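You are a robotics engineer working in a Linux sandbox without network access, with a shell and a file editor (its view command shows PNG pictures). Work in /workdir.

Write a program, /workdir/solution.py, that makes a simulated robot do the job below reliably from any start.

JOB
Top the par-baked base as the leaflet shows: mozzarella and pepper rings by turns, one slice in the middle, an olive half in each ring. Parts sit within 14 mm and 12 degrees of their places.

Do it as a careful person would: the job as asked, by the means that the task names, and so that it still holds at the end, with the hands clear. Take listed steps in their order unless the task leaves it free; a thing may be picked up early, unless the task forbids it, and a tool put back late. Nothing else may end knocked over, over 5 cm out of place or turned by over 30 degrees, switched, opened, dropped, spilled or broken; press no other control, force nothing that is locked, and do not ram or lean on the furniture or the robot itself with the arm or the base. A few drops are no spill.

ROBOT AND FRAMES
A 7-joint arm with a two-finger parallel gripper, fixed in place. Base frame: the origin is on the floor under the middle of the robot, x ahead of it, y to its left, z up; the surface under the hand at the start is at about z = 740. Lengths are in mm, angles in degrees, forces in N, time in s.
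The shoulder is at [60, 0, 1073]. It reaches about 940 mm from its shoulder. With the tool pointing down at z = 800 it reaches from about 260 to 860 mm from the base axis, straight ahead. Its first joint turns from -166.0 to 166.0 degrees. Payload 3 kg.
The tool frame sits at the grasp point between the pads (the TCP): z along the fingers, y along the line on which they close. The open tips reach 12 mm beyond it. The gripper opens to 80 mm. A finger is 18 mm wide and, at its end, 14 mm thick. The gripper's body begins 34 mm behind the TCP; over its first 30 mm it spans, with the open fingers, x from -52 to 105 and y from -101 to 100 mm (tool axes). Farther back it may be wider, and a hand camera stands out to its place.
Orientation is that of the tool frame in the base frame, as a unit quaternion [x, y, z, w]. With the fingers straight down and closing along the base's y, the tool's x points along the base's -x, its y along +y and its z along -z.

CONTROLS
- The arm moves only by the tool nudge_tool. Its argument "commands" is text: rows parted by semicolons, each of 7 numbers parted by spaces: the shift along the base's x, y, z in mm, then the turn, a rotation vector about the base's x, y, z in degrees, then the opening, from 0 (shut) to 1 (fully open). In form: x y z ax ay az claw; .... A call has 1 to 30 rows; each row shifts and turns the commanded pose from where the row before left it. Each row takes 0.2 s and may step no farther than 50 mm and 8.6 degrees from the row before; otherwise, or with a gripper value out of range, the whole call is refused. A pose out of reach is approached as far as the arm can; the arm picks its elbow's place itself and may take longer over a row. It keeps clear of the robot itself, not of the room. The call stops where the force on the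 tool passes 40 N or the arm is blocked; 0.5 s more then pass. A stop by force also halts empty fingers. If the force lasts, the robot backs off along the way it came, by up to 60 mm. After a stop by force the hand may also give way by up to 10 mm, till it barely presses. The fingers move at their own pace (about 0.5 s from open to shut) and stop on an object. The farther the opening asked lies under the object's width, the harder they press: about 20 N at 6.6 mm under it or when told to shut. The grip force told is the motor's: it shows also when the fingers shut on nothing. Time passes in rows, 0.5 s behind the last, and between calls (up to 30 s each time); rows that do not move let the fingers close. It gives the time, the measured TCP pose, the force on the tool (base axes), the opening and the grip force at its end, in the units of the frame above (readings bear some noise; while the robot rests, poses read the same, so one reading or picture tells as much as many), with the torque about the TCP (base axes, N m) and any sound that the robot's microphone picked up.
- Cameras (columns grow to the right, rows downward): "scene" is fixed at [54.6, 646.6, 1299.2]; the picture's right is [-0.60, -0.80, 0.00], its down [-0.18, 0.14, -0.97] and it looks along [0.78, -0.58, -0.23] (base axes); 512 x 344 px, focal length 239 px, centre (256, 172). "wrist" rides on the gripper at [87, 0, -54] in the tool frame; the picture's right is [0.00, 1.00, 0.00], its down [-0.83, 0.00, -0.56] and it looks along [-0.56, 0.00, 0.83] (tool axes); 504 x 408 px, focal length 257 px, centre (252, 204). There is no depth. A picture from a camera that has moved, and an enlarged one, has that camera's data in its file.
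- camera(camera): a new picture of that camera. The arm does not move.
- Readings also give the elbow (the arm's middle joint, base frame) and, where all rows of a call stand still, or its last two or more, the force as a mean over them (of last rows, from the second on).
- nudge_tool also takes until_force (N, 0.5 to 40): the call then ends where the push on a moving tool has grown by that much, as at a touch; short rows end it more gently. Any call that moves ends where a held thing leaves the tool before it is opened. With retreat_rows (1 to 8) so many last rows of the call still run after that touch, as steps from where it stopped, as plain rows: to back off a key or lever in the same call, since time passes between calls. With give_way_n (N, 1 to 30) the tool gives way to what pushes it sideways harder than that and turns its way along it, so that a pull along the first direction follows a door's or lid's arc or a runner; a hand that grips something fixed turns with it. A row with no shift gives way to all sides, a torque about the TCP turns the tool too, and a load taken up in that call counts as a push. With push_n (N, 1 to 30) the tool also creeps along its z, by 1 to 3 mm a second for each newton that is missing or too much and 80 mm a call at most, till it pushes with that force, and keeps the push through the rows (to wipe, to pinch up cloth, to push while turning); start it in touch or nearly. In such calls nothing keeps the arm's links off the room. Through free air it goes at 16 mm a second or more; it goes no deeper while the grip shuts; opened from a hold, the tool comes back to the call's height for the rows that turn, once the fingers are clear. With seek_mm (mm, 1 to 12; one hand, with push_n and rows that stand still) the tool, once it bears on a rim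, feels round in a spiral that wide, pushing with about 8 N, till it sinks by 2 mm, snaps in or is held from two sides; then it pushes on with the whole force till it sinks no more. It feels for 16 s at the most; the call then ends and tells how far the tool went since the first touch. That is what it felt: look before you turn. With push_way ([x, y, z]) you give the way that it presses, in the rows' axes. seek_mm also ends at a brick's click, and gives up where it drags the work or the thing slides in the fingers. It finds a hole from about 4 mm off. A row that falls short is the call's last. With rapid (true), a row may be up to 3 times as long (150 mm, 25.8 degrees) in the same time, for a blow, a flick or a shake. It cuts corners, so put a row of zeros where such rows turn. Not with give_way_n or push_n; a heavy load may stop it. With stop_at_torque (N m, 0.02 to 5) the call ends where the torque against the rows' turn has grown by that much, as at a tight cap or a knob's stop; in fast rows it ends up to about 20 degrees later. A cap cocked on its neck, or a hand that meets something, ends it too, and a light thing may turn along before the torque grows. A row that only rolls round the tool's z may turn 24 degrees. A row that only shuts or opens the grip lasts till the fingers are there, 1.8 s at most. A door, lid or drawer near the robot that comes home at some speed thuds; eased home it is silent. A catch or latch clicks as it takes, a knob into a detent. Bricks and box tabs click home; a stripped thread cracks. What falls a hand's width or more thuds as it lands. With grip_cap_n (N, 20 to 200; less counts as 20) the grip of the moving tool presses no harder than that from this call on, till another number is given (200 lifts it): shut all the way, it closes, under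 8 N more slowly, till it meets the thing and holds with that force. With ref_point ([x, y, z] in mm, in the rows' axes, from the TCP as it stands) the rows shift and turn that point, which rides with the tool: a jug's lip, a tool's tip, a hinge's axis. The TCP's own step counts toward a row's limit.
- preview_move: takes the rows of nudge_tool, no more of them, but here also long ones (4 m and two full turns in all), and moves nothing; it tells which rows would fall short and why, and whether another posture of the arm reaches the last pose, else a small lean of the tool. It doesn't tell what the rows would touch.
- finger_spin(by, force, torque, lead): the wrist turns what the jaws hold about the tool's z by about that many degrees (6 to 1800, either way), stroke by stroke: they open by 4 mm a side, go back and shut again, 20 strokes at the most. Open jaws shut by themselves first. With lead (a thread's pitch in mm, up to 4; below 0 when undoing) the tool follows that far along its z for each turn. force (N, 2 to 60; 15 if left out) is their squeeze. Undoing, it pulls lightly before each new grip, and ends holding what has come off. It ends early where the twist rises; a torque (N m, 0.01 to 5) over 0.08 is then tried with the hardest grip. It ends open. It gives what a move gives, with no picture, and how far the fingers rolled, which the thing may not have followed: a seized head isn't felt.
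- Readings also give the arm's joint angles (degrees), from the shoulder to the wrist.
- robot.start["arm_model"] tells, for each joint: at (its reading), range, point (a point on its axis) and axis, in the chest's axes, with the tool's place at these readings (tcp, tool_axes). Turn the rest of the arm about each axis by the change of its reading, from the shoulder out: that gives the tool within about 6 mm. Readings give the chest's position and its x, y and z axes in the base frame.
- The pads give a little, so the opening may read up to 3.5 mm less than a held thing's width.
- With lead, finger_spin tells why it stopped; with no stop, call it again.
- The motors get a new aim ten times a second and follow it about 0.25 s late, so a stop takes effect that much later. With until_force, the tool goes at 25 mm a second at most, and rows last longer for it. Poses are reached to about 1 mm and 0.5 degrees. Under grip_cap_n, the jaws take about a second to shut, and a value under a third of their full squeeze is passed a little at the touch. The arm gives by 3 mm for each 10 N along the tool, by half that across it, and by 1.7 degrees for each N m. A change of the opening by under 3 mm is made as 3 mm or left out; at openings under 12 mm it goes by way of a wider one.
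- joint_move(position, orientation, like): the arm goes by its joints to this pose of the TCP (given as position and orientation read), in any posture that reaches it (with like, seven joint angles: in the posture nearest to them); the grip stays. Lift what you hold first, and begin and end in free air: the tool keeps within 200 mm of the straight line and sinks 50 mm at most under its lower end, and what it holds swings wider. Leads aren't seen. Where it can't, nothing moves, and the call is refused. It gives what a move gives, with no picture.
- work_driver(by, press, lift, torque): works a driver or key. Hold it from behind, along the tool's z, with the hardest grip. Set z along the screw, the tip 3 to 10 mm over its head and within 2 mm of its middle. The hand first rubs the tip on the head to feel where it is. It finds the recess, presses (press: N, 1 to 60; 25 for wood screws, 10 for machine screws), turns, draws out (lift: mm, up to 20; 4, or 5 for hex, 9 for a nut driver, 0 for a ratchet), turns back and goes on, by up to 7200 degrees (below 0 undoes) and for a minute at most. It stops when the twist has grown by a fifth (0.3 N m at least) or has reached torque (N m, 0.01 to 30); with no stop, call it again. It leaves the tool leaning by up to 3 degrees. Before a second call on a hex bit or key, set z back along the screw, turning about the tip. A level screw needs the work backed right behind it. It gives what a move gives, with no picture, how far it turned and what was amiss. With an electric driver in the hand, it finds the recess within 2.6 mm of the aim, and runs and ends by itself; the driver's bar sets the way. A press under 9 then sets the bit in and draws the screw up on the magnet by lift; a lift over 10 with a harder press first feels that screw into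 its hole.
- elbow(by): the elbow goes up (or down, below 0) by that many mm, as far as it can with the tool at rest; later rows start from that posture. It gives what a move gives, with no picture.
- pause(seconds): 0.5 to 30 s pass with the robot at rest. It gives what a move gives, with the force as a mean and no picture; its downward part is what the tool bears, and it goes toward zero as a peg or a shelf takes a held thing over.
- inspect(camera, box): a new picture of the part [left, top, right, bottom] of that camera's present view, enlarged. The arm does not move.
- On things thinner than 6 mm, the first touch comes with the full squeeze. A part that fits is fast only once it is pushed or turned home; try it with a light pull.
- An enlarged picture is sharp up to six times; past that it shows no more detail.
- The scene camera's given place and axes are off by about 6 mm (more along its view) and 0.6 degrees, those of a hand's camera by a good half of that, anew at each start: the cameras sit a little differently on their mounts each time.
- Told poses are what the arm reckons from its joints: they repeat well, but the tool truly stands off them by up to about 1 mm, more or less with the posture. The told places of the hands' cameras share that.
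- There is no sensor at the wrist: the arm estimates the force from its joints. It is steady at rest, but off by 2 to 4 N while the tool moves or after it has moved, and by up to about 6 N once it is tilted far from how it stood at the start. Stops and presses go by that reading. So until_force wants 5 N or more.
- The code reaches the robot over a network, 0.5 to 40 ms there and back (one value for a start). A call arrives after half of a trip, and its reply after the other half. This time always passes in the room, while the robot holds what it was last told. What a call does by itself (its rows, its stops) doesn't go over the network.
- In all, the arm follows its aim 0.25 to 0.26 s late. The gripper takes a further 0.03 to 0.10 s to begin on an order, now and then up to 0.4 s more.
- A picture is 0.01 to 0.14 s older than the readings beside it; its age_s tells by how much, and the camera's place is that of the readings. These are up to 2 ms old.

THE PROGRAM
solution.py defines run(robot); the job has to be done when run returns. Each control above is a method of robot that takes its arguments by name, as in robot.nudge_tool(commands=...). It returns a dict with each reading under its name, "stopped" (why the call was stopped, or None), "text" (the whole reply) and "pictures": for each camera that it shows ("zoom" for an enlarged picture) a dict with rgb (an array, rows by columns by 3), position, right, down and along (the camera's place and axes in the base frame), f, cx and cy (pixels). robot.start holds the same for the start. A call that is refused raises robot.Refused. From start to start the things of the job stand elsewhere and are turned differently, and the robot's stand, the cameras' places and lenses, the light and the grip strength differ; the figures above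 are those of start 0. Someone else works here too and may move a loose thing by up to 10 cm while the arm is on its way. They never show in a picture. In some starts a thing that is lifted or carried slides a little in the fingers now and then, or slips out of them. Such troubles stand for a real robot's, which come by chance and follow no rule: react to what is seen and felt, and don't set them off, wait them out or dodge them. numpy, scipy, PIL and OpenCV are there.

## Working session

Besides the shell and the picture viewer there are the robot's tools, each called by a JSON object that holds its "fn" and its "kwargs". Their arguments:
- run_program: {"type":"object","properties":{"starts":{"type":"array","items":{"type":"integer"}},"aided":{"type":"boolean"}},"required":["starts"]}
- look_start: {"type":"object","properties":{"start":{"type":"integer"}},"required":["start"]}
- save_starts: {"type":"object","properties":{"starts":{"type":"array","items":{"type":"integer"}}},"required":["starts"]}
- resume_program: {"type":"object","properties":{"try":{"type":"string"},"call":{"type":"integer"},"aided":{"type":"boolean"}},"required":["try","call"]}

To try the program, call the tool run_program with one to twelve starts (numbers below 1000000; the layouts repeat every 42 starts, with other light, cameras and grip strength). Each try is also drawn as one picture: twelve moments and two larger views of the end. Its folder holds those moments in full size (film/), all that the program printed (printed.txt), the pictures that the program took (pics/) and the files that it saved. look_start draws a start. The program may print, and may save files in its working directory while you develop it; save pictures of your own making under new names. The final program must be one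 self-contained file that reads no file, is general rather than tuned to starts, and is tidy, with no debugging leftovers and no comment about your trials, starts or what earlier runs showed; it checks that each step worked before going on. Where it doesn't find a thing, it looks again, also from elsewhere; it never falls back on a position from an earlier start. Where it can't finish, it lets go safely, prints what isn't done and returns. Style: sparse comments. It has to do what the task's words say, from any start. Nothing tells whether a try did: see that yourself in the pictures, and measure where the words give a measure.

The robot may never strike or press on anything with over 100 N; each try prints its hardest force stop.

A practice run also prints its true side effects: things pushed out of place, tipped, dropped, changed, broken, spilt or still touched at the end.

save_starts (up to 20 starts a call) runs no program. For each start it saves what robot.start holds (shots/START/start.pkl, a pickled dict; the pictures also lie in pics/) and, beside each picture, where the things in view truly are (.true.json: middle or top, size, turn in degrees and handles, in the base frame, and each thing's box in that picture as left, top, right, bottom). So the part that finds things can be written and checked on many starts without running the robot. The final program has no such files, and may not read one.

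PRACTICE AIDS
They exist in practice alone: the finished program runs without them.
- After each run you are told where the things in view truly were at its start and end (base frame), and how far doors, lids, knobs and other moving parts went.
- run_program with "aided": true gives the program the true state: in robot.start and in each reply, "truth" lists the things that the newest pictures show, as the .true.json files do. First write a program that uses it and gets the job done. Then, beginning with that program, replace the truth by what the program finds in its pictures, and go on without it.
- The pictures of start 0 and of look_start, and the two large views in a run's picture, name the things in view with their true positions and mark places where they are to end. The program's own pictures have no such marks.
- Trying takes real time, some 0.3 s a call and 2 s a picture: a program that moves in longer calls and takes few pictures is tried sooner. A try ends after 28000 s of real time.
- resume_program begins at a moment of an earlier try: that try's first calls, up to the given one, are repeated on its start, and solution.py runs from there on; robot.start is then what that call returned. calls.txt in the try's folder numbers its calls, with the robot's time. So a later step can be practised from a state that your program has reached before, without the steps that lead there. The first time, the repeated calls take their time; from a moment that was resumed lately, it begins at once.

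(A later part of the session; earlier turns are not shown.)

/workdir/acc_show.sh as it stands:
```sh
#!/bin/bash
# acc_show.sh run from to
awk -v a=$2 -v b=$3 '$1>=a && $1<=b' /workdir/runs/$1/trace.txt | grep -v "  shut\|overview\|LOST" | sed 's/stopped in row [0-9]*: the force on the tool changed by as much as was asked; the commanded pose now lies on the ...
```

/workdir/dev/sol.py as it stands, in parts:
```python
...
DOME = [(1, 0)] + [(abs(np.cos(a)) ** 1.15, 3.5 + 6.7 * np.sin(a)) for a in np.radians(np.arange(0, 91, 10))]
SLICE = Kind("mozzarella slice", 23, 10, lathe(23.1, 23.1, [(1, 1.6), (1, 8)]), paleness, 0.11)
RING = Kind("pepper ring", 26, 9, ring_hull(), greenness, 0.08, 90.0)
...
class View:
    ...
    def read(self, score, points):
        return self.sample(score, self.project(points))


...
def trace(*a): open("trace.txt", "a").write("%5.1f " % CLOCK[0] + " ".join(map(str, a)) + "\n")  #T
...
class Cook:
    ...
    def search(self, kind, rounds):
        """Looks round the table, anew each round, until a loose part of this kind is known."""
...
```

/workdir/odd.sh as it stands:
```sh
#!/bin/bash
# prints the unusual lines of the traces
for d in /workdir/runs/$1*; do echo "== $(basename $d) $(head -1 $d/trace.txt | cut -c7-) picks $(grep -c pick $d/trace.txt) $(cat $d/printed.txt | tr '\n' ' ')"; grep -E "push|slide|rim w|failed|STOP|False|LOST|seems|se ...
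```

```bash
cd /workdir; ./odd.sh 033 110 | grep -v "STOP stopped in row [0-9]*: the force on the tool changed" | sed 's/mozzarella //g; s/pepper //g; s/ half//g; s/array//g; s/  */ /g'; grep -h "height" runs/033*/trace.txt | tr '\n' ' '; grep -h examine runs/033*/trace.txt
```

```text
== 033_start100 mount [-2.1 0.7 -6.7 0. -0. -0.3] base [485.6 523.8 759. ] facing 44.8 [5, 4, 4] 2 picks 15 
 80.3 STOP stopped in row 2: the held thing left the tool; the commanded pose is now the measured one [225.
 81.7 hand [ 5.3 -8.9 14.4] yaw 0.3 m0.14/0.77 sw-0.1 False w42.9 F0.1
194.5 hand [ 9.9 -0.5 14.2] yaw -0.4 m0.06/0.69 sw-0.3 False w42.9 F0.0
200.5 push slice [227.4 734.2 744. ] (([202.6, 759. , 759.3]), ([221. , 740.6, 759.3]), '
216.5 gone slice [227.5 733.7 744. ] m0.02 False True
392.9 push olive [556.2 300. 744. ] (([535.8, 288.2, 764.6]), ([558.3, 301.2, 764.6]), '30/0')
408.8 gone olive [556.9 300. 744. ] m0.19 False True
== 033_start101 mount [ 0.4 0.2 -3.4 0. 0.2 -0.4] base [663.2 -19.7 759. ] facing -0.1 [5, 4, 4] 2 picks 14 
322.9 put [ 617.3 -260.2 744. ] drop 2.5 yaw 91 [ 0.5 0.1 -0.4]
353.8 push olive [ 544.6 -262.5 744. ] (([ 521.1, -262.5, 764.6]), ([ 547.1, -262.5, 764.6])
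368.4 gone olive [ 545. -262.7 744. ] m0.00 False False
== 033_start102 mount [ 0.6 -3.9 5.1 -0.2 0.3 0.1] base [664.3 -20.1 759. ] facing -0.1 [5, 4, 4] 2 picks 15 
255.7 STOP stopped in row 5: the held thing left the tool; the commanded pose is now the measured one [ 674
255.7 hand [-0.3 0.7 14.2] yaw 1.4 m0.08/0.55 sw-0.0 False w40.2 F0.1
302.7 push ring [ 786.2 -341.1 744. ] (([ 785.1, -341.1, 760.2]), ([ 753.9, -323.1, 760.2]
320.0 gone ring [ 786. -340.8 744. ] m0.11 True False
376.8 put [ 603.1 -284.8 744. ] drop 2.5 yaw 88 [ 0.2 0.8 -0.3]
425.0 push olive [ 546.2 -233.4 744. ] (([ 525.9, -221.7, 764.6]), ([ 548.4, -234.7, 764.6])
440.5 push olive [ 561.1 -240.7 744. ] (([ 540.8, -229. , 764.6]), ([ 563.3, -242. , 764.6])
454.2 gone olive [ 561.1 -241.1 744. ] m0.14 False True
== 033_start103 mount [ 0.6 -1.2 -0.1 -0.1 -0.4 -0.1] base [711.3 -71.3 759. ] facing -0.4 [5, 4, 4] 2 picks 13 
173.5 hand [-2.1 -2.2 14.4] yaw -0.0 m0.31/0.62 sw0.6 False w43.1 F0.9
250.5 push ring [ 832.1 -406.6 744. ] (([ 828.4, -400.6, 763.3]), ([ 803. , -375.1, 763.3]
269.9 gone ring [ 832.7 -407.1 744. ] m0.02 True False
== 033_start104 mount [ 0.4 -1.4 1.4 -0.1 -0.1 0.3] base [663.2 -69.7 759. ] facing -0.0 [5, 4, 4] 2 picks 16 
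174.2 gone slice [594.4 167.9 744. ] m0.00 False True
361.2 put [ 617.9 -309.5 744. ] drop 2.5 yaw 4 [-0.4 0.5 0.5]
391.0 push olive [ 545.6 -308.3 744. ] (([ 522.1, -308.3, 764.6]), ([ 548.1, -308.3, 764.6])
419.3 put [ 596.4 -309.8 744. ] drop 2.5 yaw 20 [-0.1 0. -0. ]
== 033_start105 mount [ 1.6 -3.2 -6.3 0.1 0.1 0.1] base [412.9 594.5 759. ] facing 46.0 [5, 4, 4] 2 picks 13 
== 033_start106 mount [ 0.4 1.3 4.5 0.4 -0.1 0.1] base [483.2 525.2 759. ] facing 44.7 [5, 4, 4] 2 picks 14 
143.9 hand [-0.1 2.5 16.3] yaw 0.2 m0.30/0.59 sw0.1 False w42.3 F1.4
320.6 push olive [585.8 224.1 740. ] None
334.5 put [606.4 309.8 744. ] drop 2.5 yaw 51 [-0.5 0. 0.6]
365.2 push olive [645.1 201.8 744. ] (([639. , 179.1, 764.6]), ([645.7, 204.2, 764.6]), '75/0')
== 033_start95 mount [ 0.5 -2.8 -2.4 -0.1 -0.6 0.2] base [554.1 454. 759. ] facing 44.9 [5, 4, 4] 2 picks 14 
144.1 STOP stopped in row 1: the held thing left the tool; the commanded pose is now the measured one [357.
167.9 hand [ 1. -0. 15.9] yaw -0.4 m0.27/0.55 sw0.1 False w42.4 F1.8
322.5 put [694. 224.8 744. ] drop 2.5 yaw 40 [ 0.4 -0.3 -0.4]
352.9 push olive [621.7 245.1 744. ] (([598.2, 245.1, 764.6]), ([624.2, 245.1, 764.6]), '0/0')
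== 033_start96 mount [-0.6 -1.2 -3.9 -0.1 0. 0. ] base [710.2 -20.8 759. ] facing 1.4 [5, 4, 4] 2 picks 13 
238.2 STOP stopped in row 9: the held thing left the tool; the commanded pose is now the measured one [786.
238.2 hand [-9.3 -5.9 13.5] yaw -1.5 m0.09/0.69 sw0.0 False w42.0 F0.0
241.5 LOST
== 033_start97 mount [ 1.3 -3.4 0.8 -0.1 0.1 -0.2] base [481.3 523.9 759. ] facing 44.9 [5, 4, 4] 2 picks 17 
319.7 seems unfilled
329.7 push olive [533.3 576.1 759. ] None
348.8 put [626. 315.2 744. ] drop 2.5 yaw 90 [ 0.5 -0.2 -0.1]
370.2 put [711.3 329.9 744. ] drop 2.5 yaw 143 [ 0. 0.2 -0. ]
373.6 seems unfilled
419.0 seems unfilled
== 033_start98 mount [-1.8 -2.2 7. -0. 0.1 -0.3] base [662.4 79.1 759. ] facing -0.1 [5, 4, 4] 2 picks 13 
344.7 push olive [ 573. -100.7 744. ] (([556.4, -84.1, 764.6]), ([ 574.8, -102.5, 764.6]), '
== 033_start99 mount [-3.1 -2.5 1.8 -0.1 0.2 0.2] base [660.3 -20.9 759. ] facing 0.3 [5, 4, 4] 2 picks 14 
 76.4 STOP stopped in row 1: the held thing left the tool; the commanded pose is now the measured one [662.
340.3 put [ 608.9 -250.7 744. ] drop 2.5 yaw 4 [ 0.8 0.1 -0.2]
 68.6 height [ 0.1 -0.3]  71.0 height [0.4 0.6]  68.1 height [1.  1.1]  75.4 height [ 0.  -0.3]  70.4 height [-0.2 -0.2]  67.7 height [0.4 0.5]  67.5 height [0.5 0.3]  68.8 height [-0.1  0. ]  67.8 height [-0.4 -0.6]  74.5 height [-0.1  0. ]  73.6 height [-0.3 -0.2]  65.7 height [-0.3 -0.3] 345.0 examine olive half [ 520.3 -394.3  740. ] [0. 0. 0.] -> [ 520.4 -394.8  739.6] [ 0.   -0.03  0.  ] m1.00/1.00 sw0.1
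315.9 examine olive half [586.  224.6 740. ] [0. 0. 0.] -> [585.8 224.2 739.4] [-0.08 -0.09  0.  ] m0.99/1.00 sw-0.0
```

```bash
cd /workdir; ./acc_show.sh 033_start97 295 480 140; echo; ./acc_show.sh 033_start100 70 90 140;  ./acc_show.sh 033_start100 182 232 140
```

```text
295.9 -> [-1. -0.7 0. ] yaw 0.7 m1.00
305.2 pick olive [659.3 270.9 744. ] yaw 32 m1.00 grip 32/0 w28/13.8 c0.0 now [-0. 0.1] 1.00/1.00
310.6 hand [-0.3 -0. 14.3] yaw 2.0 m0.48/0.48 sw0.2 True w16.0 F10.7
314.0 hand [-2. 1.2 14.3] yaw 1.3 m0.50/0.50 sw0.3 True w16.0 F10.8
316.3 put [534.7 577.8 759. ] drop 10.0 yaw 134 [-0.4 -0.7 0.2]
319.7 -> [-1.2 -1.3 0. ] yaw 13.7 m1.00
319.7 seems unfilled
329.7 push olive [533.3 576.1 759. ] None
338.2 pick ring [534.4 577.6 759. ] yaw 135 m1.00 grip 90/0 w53/42.0 c2.6 now [-0.2 -0. ] 0.92/1.00
343.1 hand [-7.9 2. 14.1] yaw -1.9 m0.45/0.62 sw0.7 True w43.5 F7.6
345.9 hand [-8.1 2.1 14.1] yaw -2.0 m0.59/0.61 sw-0.6 True w43.5 F7.3
348.8 put [626. 315.2 744. ] drop 2.5 yaw 90 [ 0.5 -0.2 -0.1]
352.2 -> [-0.7 2.1 0. ] yaw -0.5 m1.00
360.0 pick olive [533.7 576.6 759. ] yaw 148 m1.00 grip 148/0 w28/13.8 c0.2 now [-0.1 0.1] 1.00/1.00
364.4 hand [-3.3 1.1 14. ] yaw 6.9 m0.48/0.48 sw0.4 True w16.0 F10.8
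367.5 hand [-3.3 1. 14. ] yaw 4.6 m0.48/0.52 sw0.3 True w16.0 F10.3
370.2 put [711.3 329.9 744. ] drop 2.5 yaw 143 [ 0. 0.2 -0. ]
373.6 -> [ 1.3 -2.7 0. ] yaw -4.1 m1.00
373.6 seems unfilled
384.0 pick ring [625.3 317.2 744. ] yaw 134 m1.00 grip 89/0 w58/42.0 c0.1 now [ 0.2 -0.1] 1.00/1.00
389.3 hand [-0.2 1.9 14.6] yaw -0.9 m0.56/0.61 sw0.8 True w43.5 F7.8
392.1 hand [ 0.1 1.8 14.6] yaw -2.6 m0.53/0.59 sw0.9 True w43.5 F8.6
394.4 put [534.9 577.8 759. ] drop 10.0 yaw 90 [-0.1 0.2 0. ]
397.8 -> [-0.7 0.4 0. ] yaw -0.0 m1.00
404.7 pick olive [641.2 232.8 744. ] yaw -97 m1.00 grip 83/0 w28/13.8 c0.1 now [-0.1 0.1] 1.00/1.00
409.6 hand [-2.8 1.3 14.5] yaw -0.7 m0.50/0.50 sw0.5 True w15.8 F12.2
413.0 hand [-5.5 1.2 14.5] yaw 10.7 m0.45/0.52 sw0.8 True w16.0 F12.0
415.6 put [534.3 578.1 759. ] drop 10.0 yaw 127 [ 0.7 -0.5 -0.1]
419.0 -> [ 2.4 -4.4 0. ] yaw 10.6 m0.98
419.0 seems unfilled
433.6 pick olive [712.3 327.1 744. ] yaw 141 m1.00 grip -39/0 w28/13.8 c0.3 now [-0.1 0.4] 1.00/1.00
438.4 hand [-0.3 -1.3 14.5] yaw 2.1 m0.52/0.52 sw0.3 True w16.0 F11.4
441.4 hand [-0.1 -1.7 14.5] yaw 8.0 m0.47/0.53 sw0.5 True w16.0 F11.2
444.7 put [426.1 470.1 759. ] drop 10.0 yaw -52 [-0.1 0.3 -0.2]
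448.1 -> [-1.7 -0.5 0. ] yaw -5.8 m0.95
455.6 pick olive [557.7 297.7 744. ] yaw -79 m1.00 grip 56/0 w31/16.5 c1.6 now [-0.2 0. ] 1.00/1.00
460.3 hand [-0.8 0.7 14.3] yaw -1.3 m0.44/0.44 sw0.3 True w14.9 F20.3
463.3 hand [-1.9 1. 14.3] yaw -3.2 m0.44/0.44 sw0.1 True w14.9 F20.2
465.7 put [533.6 470.7 759. ] drop 10.0 yaw 138 [ 0.8 0.2 -0.2]
469.1 -> [ 0.2 -1.2 0. ] yaw -0.4 m1.00

 76.4 pick slice [225.7 734.8 744. ] yaw -0 m0.97 grip 90/0 w57/43.0 c0.0 now [-0. 0.3] 0.92/1.00
 80.3 STOP stopped in row 2: the held thing left the tool; the commanded pose is now the measured one [225.4 735.7 769.5] [225.6 735.9 794.1
 81.7 hand [ 5.3 -8.9 14.4] yaw 0.3 m0.14/0.77 sw-0.1 False w42.9 F0.1
 89.8 pick slice [314.5 716.4 744. ] yaw -0 m1.00 grip 90/0 w57/43.0 c0.0 now [-0.4 0. ] 0.91/1.00
187.8 pick slice [226.8 734.2 744. ] yaw -0 m0.97 grip 112/0 w57/43.0 c0.1 now [-1. 0.3] 0.89/1.00
194.5 hand [ 9.9 -0.5 14.2] yaw -0.4 m0.06/0.69 sw-0.3 False w42.9 F0.0
200.5 push slice [227.4 734.2 744. ] (([202.6, 759. , 759.3]), ([221. , 740.6, 759.3]), '135/0')
216.5 gone slice [227.5 733.7 744. ] m0.02 False True
216.5 new slice [246.1 716.7 744. ] [0. 0. 0.] m0.95 sw-0.1 9
223.1 pick slice [245.9 717.1 744. ] yaw -0 m1.00 grip 90/0 w57/43.0 c0.0 now [-0.2 0.2] 0.86/1.00
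227.8 hand [-0.3 -1.6 14.3] yaw 0.1 m0.52/0.62 sw0.5 True w43.2 F0.6
230.4 hand [ 0. -1.6 14.3] yaw 0.1 m0.50/0.61 sw0.4 True w43.2 F0.6
```

```bash
cd /workdir; grep -A3 "pick mozz" runs/033_start100/trace.txt | cut -c1-120 | sed 's/mozzarella //' | grep -v "^--" | head -32; python3 - <<'EOF'
import glob,re,numpy as np
rows=[]
for d in sorted(glob.glob('/workdir/runs/0[23]*_start*')):
    if d[-20:].split('/')[-1][:3] not in ('025','026','029','033','023','024'): continue
    try: L=open(d+'/trace.txt').read().split('\n')
    except: continue
    for i,l in enumerate(L):
        if 'pick mozz' in l and '744.' in l and '/43.0' in l:
            sh=[];h=None;stop=False
            for m in L[i+1:i+7]:
                if 'shut' in m: sh.append(re.search(r'w([\d.]+) F([\d.]+)',m).groups())
                if 'left the tool' in m: stop=True
                if 'hand' in m: h=m;break
                if 'pick' in m: break
            if h and sh:
                w,F=map(float,re.search(r'w([\d.]+) F([\d.]+)$',h).groups())
                rows.append((d[-13:],float(sh[-1][0]),float(sh[-1][1]),w,F,'True' in h,stop,len(sh)))
print(len(rows))
F=np.array([r[2] for r in rows]); print('F at shut pct',np.percentile(F,[0,2,10,50,90,100]))
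F=np.array([r[4] for r in rows]); print('F lifted pct',np.percentile(F,[0,2,10,50,90,100]))
for r in rows:
    if r[4]<0.4 : print(r)
EOF
```

```text
 76.4 pick slice [225.7 734.8 744. ] yaw -0 m0.97  grip 90/0 w57/43.0 c0.0 now [-0.   0.3] 0.92/1.00
 79.7   shut w43.6 F1.3
 80.3    STOP stopped in row 2: the held thing left the tool; the commanded pose is now the measured one [225.4 735.7 76
 81.7   hand [ 5.3 -8.9 14.4] yaw 0.3 m0.14/0.77 sw-0.1 False w42.9 F0.1
 89.8 pick slice [314.5 716.4 744. ] yaw -0 m1.00  grip 90/0 w57/43.0 c0.0 now [-0.4  0. ] 0.91/1.00
 93.0   shut w43.2 F1.3
 94.5   hand [-1.9  0.3 14.6] yaw 0.2 m0.45/0.62 sw0.6 True w43.2 F0.4
 97.6   hand [-1.2 -1.1 14.6] yaw 0.2 m0.52/0.62 sw0.5 True w43.2 F0.4
110.6 pick slice [260.2 651.  744. ] yaw 0 m1.00  grip 82/0 w57/43.0 c0.0 now [-0.3  0.6] 1.00/1.00
114.0   shut w42.9 F0.1
114.9   shut w43.2 F0.5
115.8   shut w43.6 F1.3
138.2 pick slice [280.6 801.5 744. ] yaw -0 m0.92  grip 248/-20 w57/43.0 c1.2 now [-0.5 -0.5] 0.81/1.00
141.7   shut w42.9 F1.2
143.3   hand [-7.3  0.5 15.2] yaw -0.4 m0.50/0.67 sw-0.8 True w42.9 F0.8
148.9   hand [-5.  -1.6 16.1] yaw -0.4 m0.52/0.69 sw0.1 True w42.9 F1.5
165.6 pick slice [369.  782.9 744. ] yaw 0 m1.00  grip 232/-25 w57/43.0 c1.3 now [-0.6 -1.5] 0.94/1.00
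169.9   shut w43.6 F0.5
170.8   shut w43.2 F1.0
172.4   hand [-8.2  1.7 15.1] yaw -0.5 m0.52/0.69 sw0.1 True w43.2 F1.2
187.8 pick slice [226.8 734.2 744. ] yaw -0 m0.97  grip 112/0 w57/43.0 c0.1 now [-1.   0.3] 0.89/1.00
191.5   shut w43.6 F0.2
192.9   shut w43.9 F1.0
194.5   hand [ 9.9 -0.5 14.2] yaw -0.4 m0.06/0.69 sw-0.3 False w42.9 F0.0
223.1 pick slice [245.9 717.1 744. ] yaw -0 m1.00  grip 90/0 w57/43.0 c0.0 now [-0.2  0.2] 0.86/1.00
226.2   shut w43.6 F1.1
227.8   hand [-0.3 -1.6 14.3] yaw 0.1 m0.52/0.62 sw0.5 True w43.2 F0.6
230.4   hand [ 0.  -1.6 14.3] yaw 0.1 m0.50/0.61 sw0.4 True w43.2 F0.6
283
F at shut pct [0.  0.5 0.7 1.1 1.8 9.6]
F lifted pct [0.  0.1 0.5 1.1 1.6 2. ]
('s/023_start44', 43.2, 0.5, 43.2, 0.2, True, False, 3)
('s/023_start44', 43.5, 0.4, 43.2, 0.3, True, False, 3)
('s/023_start45', 40.2, 3.0, 43.0, 0.0, False, False, 1)
('s/023_start46', 43.4, 1.1, 43.4, 0.2, True, False, 1)
('s/023_start46', 40.6, 3.3, 43.4, 0.0, False, False, 1)
('s/023_start46', 42.8, 0.6, 42.8, 0.3, True, False, 1)
('s/023_start54', 43.6, 0.9, 43.4, 0.3, True, False, 1)
('s/023_start54', 37.3, 8.9, 43.0, 0.1, False, False, 1)
('s/025_start57', 42.4, 4.2, 42.7, 0.1, False, False, 1)
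('s/025_start57', 43.0, 1.0, 43.0, 0.3, True, True, 1)
('s/025_start67', 43.2, 1.0, 42.9, 0.3, True, False, 2)
('s/025_start68', 43.3, 1.0, 43.3, 0.3, True, False, 1)
('s/025_start68', 42.8, 1.2, 42.7, 0.3, True, False, 1)
('s/026_start73', 43.4, 0.8, 43.4, 0.2, True, False, 1)
('s/026_start73', 43.4, 1.6, 43.4, 0.2, True, False, 3)
('s/026_start75', 43.3, 1.9, 42.8, 0.0, False, False, 1)
('s/026_start77', 43.6, 2.2, 42.8, 0.0, False, False, 1)
('/033_start100', 43.6, 1.3, 42.9, 0.1, False, True, 1)
('/033_start100', 43.9, 1.0, 42.9, 0.0, False, False, 2)
```

{"fn": "run_program", "kwargs": {"starts": [107,108,109,110,111,112,113,114,115,116,117,118]}}

```text
start 107: the program ran to its end; ended at 406 s after 275 calls; force stops 0; side effects: none; picture: runs/034_start107/film.png
truly, at the start (base frame, mm): mozzarella slice middle [613.0, 229.0, 749.0], turned -54.0 degrees; mozzarella slice middle [666.0, 302.0, 749.0], turned 44.0 degrees; mozzarella slice middle [697.0, 216.0, 749.0], turned 1.0 degrees; mozzarella slice middle [751.0, 289.0, 749.0], turned 162.0 degrees; mozzarella slice middle [781.0, 203.0, 749.0], turned -171.0 degrees; green pepper ring middle [807.0, -275.0, 748.0], turned 41.0 degrees; green pepper ring middle [801.0, -355.0, 748.0], turned 88.0 degrees; green pepper ring middle [727.0, -270.0, 748.0], turned 22.0 degrees; green pepper ring middle [721.0, -350.0, 748.0], turned 13.0 degrees; black olive half middle [664.0, -271.0, 749.0], turned 174.0 degrees; black olive half middle [659.0, -340.0, 749.0], turned 164.0 degrees; black olive half middle [617.0, -303.0, 749.0], turned 4.0 degrees; black olive half middle [605.0, -374.0, 749.0], turned -103.0 degrees; par-baked base middle [712.0, -20.0, 759.0], turned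 -90.0 degrees; round serving board middle [712.0, -20.0, 746.0], turned -90.0 degrees
truly, at the end (base frame, mm): mozzarella slice middle [711.0, -21.0, 764.0], turned -70.0 degrees; mozzarella slice middle [765.0, -73.0, 764.0], turned -23.0 degrees; mozzarella slice middle [765.0, 33.0, 764.0], turned -14.0 degrees; mozzarella slice middle [658.0, 33.0, 764.0], turned 95.0 degrees; mozzarella slice middle [658.0, -74.0, 764.0], turned -169.0 degrees; green pepper ring middle [789.0, -21.0, 763.0], turned 90.0 degrees; green pepper ring middle [712.0, -96.0, 763.0], turned 0.0 degrees; green pepper ring middle [713.0, 56.0, 763.0], turned 90.0 degrees; green pepper ring middle [636.0, -21.0, 763.0], turned 0.0 degrees; black olive half middle [714.0, 56.0, 764.0], turned -88.0 degrees; black olive half middle [636.0, -21.0, 764.0], turned -91.0 degrees; black olive half middle [790.0, -21.0, 764.0], turned 90.0 degrees; black olive half middle [712.0, -98.0, 764.0], turned -90.0 degrees; par-baked base middle [712.0, -20.0, 759.0], turned -90.0 degrees; round serving board middle [712.0, -20.0, 746.0], turned -90.0 degrees

start 108: the program ran to its end; ended at 355 s after 271 calls; force stops 0; side effects: none; picture: runs/034_start108/film.png
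truly, at the start (base frame, mm): mozzarella slice middle [578.0, 204.0, 749.0], turned -40.0 degrees; mozzarella slice middle [614.0, 287.0, 749.0], turned 58.0 degrees; mozzarella slice middle [663.0, 211.0, 749.0], turned 14.0 degrees; mozzarella slice middle [699.0, 294.0, 749.0], turned 176.0 degrees; mozzarella slice middle [748.0, 218.0, 749.0], turned -157.0 degrees; green pepper ring middle [753.0, -247.0, 748.0], turned 47.0 degrees; green pepper ring middle [757.0, -327.0, 748.0], turned 95.0 degrees; green pepper ring middle [673.0, -251.0, 748.0], turned 28.0 degrees; green pepper ring middle [677.0, -331.0, 748.0], turned 20.0 degrees; black olive half middle [610.0, -259.0, 749.0], turned -179.0 degrees; black olive half middle [613.0, -329.0, 749.0], turned 171.0 degrees; black olive half middle [568.0, -261.0, 749.0], turned 169.0 degrees; black olive half middle [554.0, -303.0, 749.0], turned -124.0 degrees; par-baked base middle [662.0, -20.0, 759.0], turned -90.0 degrees; round serving board middle [662.0, -20.0, 746.0], turned -90.0 degrees
truly, at the end (base frame, mm): mozzarella slice middle [714.0, -74.0, 764.0], turned -100.0 degrees; mozzarella slice middle [715.0, 33.0, 764.0], turned 35.0 degrees; mozzarella slice middle [663.0, -21.0, 764.0], turned -1.0 degrees; mozzarella slice middle [609.0, -76.0, 764.0], turned 162.0 degrees; mozzarella slice middle [607.0, 31.0, 764.0], turned 169.0 degrees; green pepper ring middle [661.0, 55.0, 763.0], turned 91.0 degrees; green pepper ring middle [587.0, -21.0, 763.0], turned 91.0 degrees; green pepper ring middle [739.0, -19.0, 763.0], turned 90.0 degrees; green pepper ring middle [661.0, -97.0, 763.0], turned 1.0 degrees; black olive half middle [737.0, -19.0, 764.0], turned -89.0 degrees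; black olive half middle [660.0, 55.0, 764.0], turned -88.0 degrees; black olive half middle [586.0, -20.0, 764.0], turned -89.0 degrees; black olive half middle [661.0, -96.0, 764.0], turned -89.0 degrees; par-baked base middle [662.0, -20.0, 759.0], turned -90.0 degrees; round serving board middle [662.0, -20.0, 746.0], turned -90.0 degrees; black tray middle [660.0, 251.0, 745.0], turned -85.0 degrees

start 109: the program ran to its end; ended at 510 s after 348 calls; force stops 0; side effects: none; picture: runs/034_start109/film.png
truly, at the start (base frame, mm): mozzarella slice middle [345.0, 563.0, 749.0], turned 4.0 degrees; mozzarella slice middle [312.0, 647.0, 749.0], turned 102.0 degrees; mozzarella slice middle [400.0, 627.0, 749.0], turned 58.0 degrees; mozzarella slice middle [368.0, 712.0, 749.0], turned -140.0 degrees; mozzarella slice middle [456.0, 691.0, 749.0], turned -113.0 degrees; green pepper ring middle [770.0, 374.0, 748.0], turned 50.0 degrees; green pepper ring middle [853.0, 310.0, 748.0], turned 129.0 degrees; green pepper ring middle [723.0, 298.0, 748.0], turned 71.0 degrees; green pepper ring middle [779.0, 242.0, 748.0], turned 62.0 degrees; black olive half middle [682.0, 250.0, 749.0], turned -137.0 degrees; black olive half middle [633.0, 221.0, 749.0], turned 139.0 degrees; black olive half middle [701.0, 171.0, 749.0], turned -150.0 degrees; black tray middle [370.0, 653.0, 745.0], turned -41.0 degrees
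truly, at the end (base frame, mm): mozzarella slice middle [629.0, 453.0, 764.0], turned -57.0 degrees; mozzarella slice middle [553.0, 453.0, 764.0], turned 2.0 degrees; mozzarella slice middle [553.0, 378.0, 764.0], turned 55.0 degrees; mozzarella slice middle [553.0, 531.0, 764.0], turned -123.0 degrees; mozzarella slice middle [478.0, 454.0, 764.0], turned -158.0 degrees; green pepper ring middle [607.0, 508.0, 763.0], turned 44.0 degrees; green pepper ring middle [606.0, 400.0, 763.0], turned 45.0 degrees; green pepper ring middle [499.0, 509.0, 763.0], turned 135.0 degrees; green pepper ring middle [499.0, 400.0, 763.0], turned 45.0 degrees; black olive half middle [499.0, 507.0, 764.0], turned -43.0 degrees; black olive half middle [500.0, 398.0, 764.0], turned 136.0 degrees; black olive half middle [605.0, 399.0, 764.0], turned 136.0 degrees; black olive half middle [607.0, 506.0, 764.0], turned -41.0 degrees; par-baked base middle [553.0, 454.0, 759.0], turned -45.0 degrees; round serving board middle [553.0, 454.0, 746.0], turned -45.0 degrees; black tray middle [370.0, 653.0, 745.0], turned -41.0 degrees

start 110: the program ran to its end; ended at 391 s after 284 calls; force stops 0; side effects: none; picture: runs/034_start110/film.png
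truly, at the start (base frame, mm): mozzarella slice middle [629.0, 165.0, 749.0], turned -44.0 degrees; mozzarella slice middle [670.0, 245.0, 749.0], turned 54.0 degrees; mozzarella slice middle [714.0, 166.0, 749.0], turned 10.0 degrees; mozzarella slice middle [756.0, 246.0, 749.0], turned 172.0 degrees; mozzarella slice middle [799.0, 167.0, 749.0], turned -161.0 degrees; green pepper ring middle [806.0, -294.0, 748.0], turned 44.0 degrees; green pepper ring middle [806.0, -374.0, 748.0], turned 92.0 degrees; green pepper ring middle [726.0, -294.0, 748.0], turned 25.0 degrees; green pepper ring middle [726.0, -374.0, 748.0], turned 17.0 degrees; black tray middle [713.0, 206.0, 745.0], turned -89.0 degrees
truly, at the end (base frame, mm): mozzarella slice middle [768.0, -16.0, 764.0], turned -49.0 degrees; mozzarella slice middle [711.0, -70.0, 764.0], turned 31.0 degrees; mozzarella slice middle [764.0, -123.0, 764.0], turned -41.0 degrees; mozzarella slice middle [658.0, -126.0, 764.0], turned 164.0 degrees; mozzarella slice middle [659.0, -16.0, 764.0], turned 147.0 degrees; green pepper ring middle [790.0, -69.0, 763.0], turned 90.0 degrees; green pepper ring middle [714.0, -147.0, 763.0], turned 0.0 degrees; green pepper ring middle [714.0, 5.0, 763.0], turned 90.0 degrees; green pepper ring middle [637.0, -71.0, 763.0], turned 0.0 degrees; black olive half middle [715.0, 6.0, 764.0], turned -90.0 degrees; black olive half middle [790.0, -69.0, 764.0], turned 90.0 degrees; black olive half middle [639.0, -70.0, 764.0], turned 91.0 degrees; black olive half middle [714.0, -148.0, 764.0], turned -92.0 degrees; par-baked base middle [712.0, -70.0, 759.0], turned -90.0 degrees; round serving board middle [712.0, -70.0, 746.0], turned -90.0 degrees; black tray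 middle [713.0, 206.0, 745.0], turned -89.0 degrees

start 111: the program ran to its end; ended at 405 s after 288 calls; force stops 0; side effects: none; picture: runs/034_start111/film.png
truly, at the start (base frame, mm): mozzarella slice middle [574.0, 156.0, 749.0], turned -45.0 degrees; mozzarella slice middle [616.0, 236.0, 749.0], turned 53.0 degrees; mozzarella slice middle [659.0, 156.0, 749.0], turned 9.0 degrees; mozzarella slice middle [702.0, 235.0, 749.0], turned 171.0 degrees; mozzarella slice middle [744.0, 155.0, 749.0], turned -162.0 degrees; green pepper ring middle [752.0, -300.0, 748.0], turned 44.0 degrees; green pepper ring middle [752.0, -380.0, 748.0], turned 92.0 degrees; green pepper ring middle [672.0, -300.0, 748.0], turned 26.0 degrees; green pepper ring middle [672.0, -380.0, 748.0], turned 17.0 degrees; black olive half middle [604.0, -284.0, 749.0], turned 102.0 degrees; black olive half middle [609.0, -375.0, 749.0], turned 168.0 degrees; black olive half middle [567.0, -305.0, 749.0], turned 167.0 degrees; black olive half middle [546.0, -419.0, 749.0], turned 144.0 degrees; par-baked base middle [662.0, -70.0, 759.0], turned -90.0 degrees; round serving board middle [662.0, -70.0, 746.0], turned -90.0 degrees; white tray middle [667.0, -340.0, 745.0], turned -90.0 degrees
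truly, at the end (base frame, mm): mozzarella slice middle [716.0, -125.0, 764.0], turned -98.0 degrees; mozzarella slice middle [715.0, -16.0, 764.0], turned 34.0 degrees; mozzarella slice middle [608.0, -18.0, 764.0], turned -41.0 degrees; mozzarella slice middle [607.0, -124.0, 764.0], turned 156.0 degrees; mozzarella slice middle [663.0, -71.0, 764.0], turned 178.0 degrees; green pepper ring middle [586.0, -70.0, 763.0], turned 90.0 degrees; green pepper ring middle [662.0, -147.0, 763.0], turned 90.0 degrees; green pepper ring middle [738.0, -69.0, 763.0], turned 90.0 degrees; green pepper ring middle [663.0, 7.0, 763.0], turned 90.0 degrees; black olive half middle [584.0, -69.0, 764.0], turned 89.0 degrees; black olive half middle [660.0, 5.0, 764.0], turned -92.0 degrees; black olive half middle [737.0, -68.0, 764.0], turned -89.0 degrees; black olive half middle [661.0, -146.0, 764.0], turned 91.0 degrees; par-baked base middle [662.0, -70.0, 759.0], turned -90.0 degrees; round serving board middle [662.0, -70.0, 746.0], turned -90.0 degrees; black tray middle [659.0, 196.0, 745.0], turned -90.0 degrees

start 112: the program ran to its end; ended at 365 s after 267 calls; force stops 0; side effects: none; picture: runs/034_start112/film.png
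truly, at the start (base frame, mm): mozzarella slice middle [587.0, 265.0, 749.0], turned -40.0 degrees; mozzarella slice middle [621.0, 348.0, 749.0], turned 58.0 degrees; mozzarella slice middle [672.0, 272.0, 749.0], turned 15.0 degrees; mozzarella slice middle [707.0, 356.0, 749.0], turned 176.0 degrees; mozzarella slice middle [781.0, 276.0, 749.0], turned 167.0 degrees; green pepper ring middle [752.0, -200.0, 748.0], turned 45.0 degrees; green pepper ring middle [752.0, -280.0, 748.0], turned 92.0 degrees; green pepper ring middle [672.0, -200.0, 748.0], turned 26.0 degrees; green pepper ring middle [672.0, -280.0, 748.0], turned 17.0 degrees; black olive half middle [602.0, -160.0, 749.0], turned -109.0 degrees; black olive half middle [609.0, -232.0, 749.0], turned 115.0 degrees; black olive half middle [567.0, -205.0, 749.0], turned 167.0 degrees; black olive half middle [547.0, -320.0, 749.0], turned -56.0 degrees; par-baked base middle [662.0, 30.0, 759.0], turned -90.0 degrees; round serving board middle [662.0, 30.0, 746.0], turned -90.0 degrees; black tray middle [668.0, 312.0, 745.0], turned -85.0 degrees
truly, at the end (base frame, mm): mozzarella slice middle [717.0, 84.0, 764.0], turned -55.0 degrees; mozzarella slice middle [663.0, 31.0, 764.0], turned 35.0 degrees; mozzarella slice middle [717.0, -24.0, 764.0], turned -53.0 degrees; mozzarella slice middle [609.0, -23.0, 764.0], turned 153.0 degrees; mozzarella slice middle [611.0, 84.0, 764.0], turned 145.0 degrees; green pepper ring middle [662.0, 107.0, 763.0], turned 89.0 degrees; green pepper ring middle [586.0, 31.0, 763.0], turned 91.0 degrees; green pepper ring middle [739.0, 32.0, 763.0], turned 91.0 degrees; green pepper ring middle [663.0, -46.0, 763.0], turned 1.0 degrees; black olive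 half middle [586.0, 31.0, 764.0], turned -90.0 degrees; black olive half middle [739.0, 31.0, 764.0], turned 92.0 degrees; black olive half middle [662.0, 108.0, 764.0], turned -89.0 degrees; black olive half middle [663.0, -46.0, 764.0], turned -87.0 degrees; par-baked base middle [662.0, 30.0, 759.0], turned -90.0 degrees; round serving board middle [662.0, 30.0, 746.0], turned -90.0 degrees; white tray middle [668.0, -239.0, 745.0], turned -90.0 degrees

start 113: the program ran to its end; ended at 382 s after 281 calls; force stops 0; side effects: none; picture: runs/034_start113/film.png
truly, at the start (base frame, mm): mozzarella slice middle [577.0, 170.0, 749.0], turned -45.0 degrees; mozzarella slice middle [619.0, 250.0, 749.0], turned 53.0 degrees; mozzarella slice middle [662.0, 170.0, 749.0], turned 9.0 degrees; mozzarella slice middle [705.0, 250.0, 749.0], turned 171.0 degrees; mozzarella slice middle [747.0, 170.0, 749.0], turned -162.0 degrees; green pepper ring middle [755.0, -292.0, 748.0], turned 48.0 degrees; green pepper ring middle [760.0, -372.0, 748.0], turned 95.0 degrees; green pepper ring middle [675.0, -297.0, 748.0], turned 29.0 degrees; green pepper ring middle [680.0, -377.0, 748.0], turned 20.0 degrees; black olive half middle [613.0, -306.0, 749.0], turned -179.0 degrees; black olive half middle [605.0, -449.0, 745.0], turned 126.0 degrees; black olive half middle [562.0, -330.0, 749.0], turned -128.0 degrees; black olive half middle [575.0, -378.0, 749.0], turned 169.0 degrees
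truly, at the end (base frame, mm): mozzarella slice middle [715.0, -17.0, 764.0], turned -49.0 degrees; mozzarella slice middle [608.0, -17.0, 764.0], turned -19.0 degrees; mozzarella slice middle [716.0, -125.0, 764.0], turned -44.0 degrees; mozzarella slice middle [661.0, -71.0, 764.0], turned 149.0 degrees; mozzarella slice middle [609.0, -124.0, 764.0], turned -169.0 degrees; green pepper ring middle [586.0, -70.0, 763.0], turned 90.0 degrees; green pepper ring middle [662.0, -148.0, 763.0], turned 90.0 degrees; green pepper ring middle [739.0, -70.0, 763.0], turned 90.0 degrees; green pepper ring middle [662.0, 5.0, 763.0], turned 90.0 degrees; black olive half middle [738.0, -71.0, 764.0], turned -88.0 degrees; black olive half middle [661.0, -147.0, 764.0], turned 91.0 degrees; black olive half middle [585.0, -70.0, 764.0], turned -92.0 degrees; black olive half middle [661.0, 4.0, 764.0], turned -90.0 degrees; par-baked base middle [662.0, -70.0, 759.0], turned -90.0 degrees; round serving board middle [662.0, -70.0, 746.0], turned -90.0 degrees; black tray middle [662.0, 210.0, 745.0], turned -90.0 degrees

start 114: the program ran to its end; ended at 442 s after 303 calls; force stops 0; side effects: none; picture: runs/034_start114/film.png
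truly, at the start (base frame, mm): mozzarella slice middle [635.0, 203.0, 749.0], turned -45.0 degrees; mozzarella slice middle [677.0, 283.0, 749.0], turned 53.0 degrees; mozzarella slice middle [720.0, 203.0, 749.0], turned 9.0 degrees; mozzarella slice middle [763.0, 283.0, 749.0], turned 171.0 degrees; mozzarella slice middle [805.0, 203.0, 749.0], turned -162.0 degrees; green pepper ring middle [817.0, -237.0, 748.0], turned -25.0 degrees; green pepper ring middle [810.0, -334.0, 748.0], turned 93.0 degrees; green pepper ring middle [729.0, -255.0, 748.0], turned 26.0 degrees; green pepper ring middle [730.0, -335.0, 748.0], turned 18.0 degrees; black olive half middle [666.0, -261.0, 749.0], turned 179.0 degrees; black olive half middle [667.0, -331.0, 749.0], turned 169.0 degrees; black olive half middle [608.0, -228.0, 749.0], turned 13.0 degrees; black olive half middle [607.0, -329.0, 749.0], turned -110.0 degrees; par-baked base middle [712.0, -20.0, 759.0], turned -90.0 degrees; round serving board middle [712.0, -20.0, 746.0], turned -90.0 degrees
truly, at the end (base frame, mm): mozzarella slice middle [766.0, 35.0, 764.0], turned -60.0 degrees; mozzarella slice middle [768.0, -75.0, 764.0], turned -11.0 degrees; mozzarella slice middle [712.0, -20.0, 764.0], turned 2.0 degrees; mozzarella slice middle [659.0, -74.0, 764.0], turned 149.0 degrees; mozzarella slice middle [659.0, 33.0, 764.0], turned 146.0 degrees; green pepper ring middle [713.0, -94.0, 763.0], turned 0.0 degrees; green pepper ring middle [788.0, -20.0, 763.0], turned 90.0 degrees; green pepper ring middle [712.0, 57.0, 763.0], turned 90.0 degrees; green pepper ring middle [639.0, -23.0, 763.0], turned 0.0 degrees; black olive half middle [711.0, 56.0, 764.0], turned -89.0 degrees; black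 olive half middle [787.0, -20.0, 764.0], turned -88.0 degrees; black olive half middle [712.0, -94.0, 764.0], turned 94.0 degrees; black olive half middle [637.0, -26.0, 764.0], turned -90.0 degrees; par-baked base middle [712.0, -20.0, 759.0], turned -90.0 degrees; round serving board middle [712.0, -20.0, 746.0], turned -90.0 degrees

start 115: the program ran to its end; ended at 394 s after 293 calls; force stops 0; side effects: none; picture: runs/034_start115/film.png
truly, at the start (base frame, mm): mozzarella slice middle [585.0, 261.0, 749.0], turned -42.0 degrees; mozzarella slice middle [624.0, 343.0, 749.0], turned 56.0 degrees; mozzarella slice middle [670.0, 265.0, 749.0], turned 12.0 degrees; mozzarella slice middle [710.0, 347.0, 749.0], turned 174.0 degrees; mozzarella slice middle [755.0, 269.0, 749.0], turned -159.0 degrees; green pepper ring middle [772.0, -174.0, 748.0], turned -48.0 degrees; green pepper ring middle [754.0, -275.0, 748.0], turned 89.0 degrees; green pepper ring middle [678.0, -191.0, 748.0], turned 23.0 degrees; green pepper ring middle [674.0, -271.0, 748.0], turned 14.0 degrees; black olive half middle [614.0, -194.0, 749.0], turned 176.0 degrees; black olive half middle [588.0, -348.0, 745.0], turned 13.0 degrees; black olive half middle [574.0, -223.0, 749.0], turned -73.0 degrees; black olive half middle [554.0, -267.0, 749.0], turned -109.0 degrees; black tray middle [668.0, 305.0, 745.0], turned -87.0 degrees; par-baked base middle [662.0, 30.0, 759.0], turned -90.0 degrees; round serving board middle [662.0, 30.0, 746.0], turned -90.0 degrees
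truly, at the end (base frame, mm): mozzarella slice middle [661.0, 31.0, 764.0], turned -64.0 degrees; mozzarella slice middle [715.0, 86.0, 764.0], turned 42.0 degrees; mozzarella slice middle [608.0, 83.0, 764.0], turned -70.0 degrees; mozzarella slice middle [717.0, -22.0, 764.0], turned 107.0 degrees; mozzarella slice middle [607.0, -25.0, 764.0], turned -166.0 degrees; green pepper ring middle [663.0, -45.0, 763.0], turned 1.0 degrees; green pepper ring middle [586.0, 29.0, 763.0], turned 92.0 degrees; green pepper ring middle [661.0, 107.0, 763.0], turned 91.0 degrees; green pepper ring middle [739.0, 32.0, 763.0], turned 0.0 degrees; black olive half middle [661.0, 106.0, 764.0], turned -90.0 degrees; black olive half middle [663.0, -45.0, 764.0], turned 91.0 degrees; black olive half middle [738.0, 31.0, 764.0], turned -89.0 degrees; black olive half middle [586.0, 28.0, 764.0], turned -91.0 degrees; par-baked base middle [662.0, 30.0, 759.0], turned -90.0 degrees; round serving board middle [662.0, 30.0, 746.0], turned -90.0 degrees; white tray middle [671.0, -231.0, 745.0], turned -92.0 degrees

start 116: the program ran to its end; ended at 437 s after 309 calls; force stops 0; side effects: none; picture: runs/034_start116/film.png
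truly, at the start (base frame, mm): mozzarella slice middle [647.0, 309.0, 749.0], turned -41.0 degrees; mozzarella slice middle [683.0, 392.0, 749.0], turned 57.0 degrees; mozzarella slice middle [731.0, 315.0, 749.0], turned 13.0 degrees; mozzarella slice middle [795.0, 396.0, 749.0], turned 106.0 degrees; mozzarella slice middle [816.0, 321.0, 749.0], turned -158.0 degrees; green pepper ring middle [802.0, -150.0, 748.0], turned 45.0 degrees; green pepper ring middle [823.0, -251.0, 748.0], turned -19.0 degrees; green pepper ring middle [722.0, -150.0, 748.0], turned 26.0 degrees; green pepper ring middle [716.0, -242.0, 748.0], turned -81.0 degrees; black olive half middle [659.0, -155.0, 749.0], turned 178.0 degrees; black olive half middle [652.0, -296.0, 745.0], turned 144.0 degrees; black olive half middle [598.0, -193.0, 749.0], turned -118.0 degrees; black olive half middle [625.0, -244.0, 749.0], turned -175.0 degrees
truly, at the end (base frame, mm): mozzarella slice middle [767.0, 27.0, 764.0], turned -101.0 degrees; mozzarella slice middle [658.0, 26.0, 764.0], turned 34.0 degrees; mozzarella slice middle [712.0, 80.0, 764.0], turned 5.0 degrees; mozzarella slice middle [766.0, 135.0, 764.0], turned -7.0 degrees; mozzarella slice middle [659.0, 135.0, 764.0], turned 119.0 degrees; green pepper ring middle [713.0, 157.0, 763.0], turned 0.0 degrees; green pepper ring middle [712.0, 5.0, 763.0], turned 1.0 degrees; green pepper ring middle [637.0, 81.0, 763.0], turned 90.0 degrees; green pepper ring middle [788.0, 81.0, 763.0], turned -90.0 degrees; black olive half middle [789.0, 80.0, 764.0], turned -87.0 degrees; black olive half middle [713.0, 6.0, 764.0], turned 91.0 degrees; black olive half middle [638.0, 80.0, 764.0], turned -91.0 degrees; black olive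 half middle [714.0, 158.0, 764.0], turned 90.0 degrees; par-baked base middle [712.0, 80.0, 759.0], turned -90.0 degrees; round serving board middle [712.0, 80.0, 746.0], turned -90.0 degrees; white tray middle [717.0, -190.0, 745.0], turned -90.0 degrees

start 117: the program ran to its end; ended at 351 s after 252 calls; force stops 0; side effects: none; picture: runs/034_start117/film.png
truly, at the start (base frame, mm): mozzarella slice middle [579.0, 215.0, 749.0], turned -42.0 degrees; mozzarella slice middle [618.0, 297.0, 749.0], turned 56.0 degrees; mozzarella slice middle [664.0, 219.0, 749.0], turned 12.0 degrees; mozzarella slice middle [704.0, 301.0, 749.0], turned 174.0 degrees; mozzarella slice middle [749.0, 223.0, 749.0], turned -159.0 degrees; green pepper ring middle [766.0, -248.0, 748.0], turned 41.0 degrees; green pepper ring middle [761.0, -328.0, 748.0], turned 89.0 degrees; green pepper ring middle [686.0, -244.0, 748.0], turned 22.0 degrees; green pepper ring middle [682.0, -324.0, 748.0], turned 14.0 degrees; black olive half middle [623.0, -245.0, 749.0], turned 175.0 degrees; black olive half middle [619.0, -315.0, 749.0], turned 165.0 degrees; black olive half middle [581.0, -243.0, 749.0], turned 163.0 degrees; black olive half middle [578.0, -289.0, 749.0], turned -89.0 degrees; par-baked base middle [662.0, -20.0, 759.0], turned -90.0 degrees; round serving board middle [662.0, -20.0, 746.0], turned -90.0 degrees; white tray middle [679.0, -283.0, 745.0], turned -93.0 degrees
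truly, at the end (base frame, mm): mozzarella slice middle [715.0, -75.0, 764.0], turned -102.0 degrees; mozzarella slice middle [717.0, 32.0, 764.0], turned 33.0 degrees; mozzarella slice middle [662.0, -21.0, 764.0], turned -3.0 degrees; mozzarella slice middle [608.0, -75.0, 764.0], turned 159.0 degrees; mozzarella slice middle [607.0, 33.0, 764.0], turned 165.0 degrees; green pepper ring middle [664.0, 55.0, 763.0], turned 90.0 degrees; green pepper ring middle [587.0, -21.0, 763.0], turned 90.0 degrees; green pepper ring middle [739.0, -21.0, 763.0], turned 90.0 degrees; green pepper ring middle [662.0, -98.0, 763.0], turned 0.0 degrees; black olive half middle [664.0, 55.0, 764.0], turned -89.0 degrees; black olive half middle [739.0, -21.0, 764.0], turned -89.0 degrees; black olive half middle [586.0, -21.0, 764.0], turned -91.0 degrees; black olive half middle [661.0, -97.0, 764.0], turned -89.0 degrees; par-baked base middle [662.0, -20.0, 759.0], turned -90.0 degrees; round serving board middle [662.0, -20.0, 746.0], turned -90.0 degrees; black tray middle [663.0, 259.0, 745.0], turned -87.0 degrees

start 118: the program ran to its end; ended at 358 s after 255 calls; force stops 0; side effects: none; picture: runs/034_start118/film.png
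truly, at the start (base frame, mm): mozzarella slice middle [573.0, 254.0, 749.0], turned -46.0 degrees; mozzarella slice middle [615.0, 333.0, 749.0], turned 52.0 degrees; mozzarella slice middle [658.0, 253.0, 749.0], turned 9.0 degrees; mozzarella slice middle [701.0, 333.0, 749.0], turned 171.0 degrees; mozzarella slice middle [743.0, 252.0, 749.0], turned -162.0 degrees; green pepper ring middle [767.0, -218.0, 748.0], turned 42.0 degrees; green pepper ring middle [764.0, -298.0, 748.0], turned 89.0 degrees; green pepper ring middle [687.0, -215.0, 748.0], turned 23.0 degrees; green pepper ring middle [684.0, -295.0, 748.0], turned 14.0 degrees; black olive half middle [624.0, -217.0, 749.0], turned 176.0 degrees; black olive half middle [621.0, -287.0, 749.0], turned 166.0 degrees; black olive half middle [582.0, -215.0, 749.0], turned 164.0 degrees; black olive half middle [579.0, -285.0, 749.0], turned 163.0 degrees; white tray middle [680.0, -255.0, 745.0], turned -93.0 degrees; napkin middle [662.0, -521.0, 756.0], its own corners [[702.0, -553.0, 741.0], [650.0, -612.0, 756.0], [558.0, -491.0, 741.0], [760.0, -395.0, 741.0]], 34% lying open
truly, at the end (base frame, mm): mozzarella slice middle [716.0, 83.0, 764.0], turned -61.0 degrees; mozzarella slice middle [716.0, -23.0, 764.0], turned -15.0 degrees; mozzarella slice middle [608.0, -24.0, 764.0], turned 1.0 degrees; mozzarella slice middle [662.0, 30.0, 764.0], turned 148.0 degrees; mozzarella slice middle [609.0, 84.0, 764.0], turned 124.0 degrees; green pepper ring middle [662.0, 106.0, 763.0], turned 90.0 degrees; green pepper ring middle [587.0, 30.0, 763.0], turned 90.0 degrees; green pepper ring middle [663.0, -46.0, 763.0], turned 90.0 degrees; green pepper ring middle [739.0, 30.0, 763.0],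 turned 0.0 degrees; black olive half middle [664.0, 106.0, 764.0], turned -90.0 degrees; black olive half middle [740.0, 31.0, 764.0], turned -88.0 degrees; black olive half middle [663.0, -46.0, 764.0], turned -90.0 degrees; black olive half middle [588.0, 31.0, 764.0], turned -91.0 degrees; par-baked base middle [662.0, 30.0, 759.0], turned -90.0 degrees; round serving board middle [662.0, 30.0, 746.0], turned -90.0 degrees; black tray middle [659.0, 293.0, 745.0], turned -91.0 degrees
```

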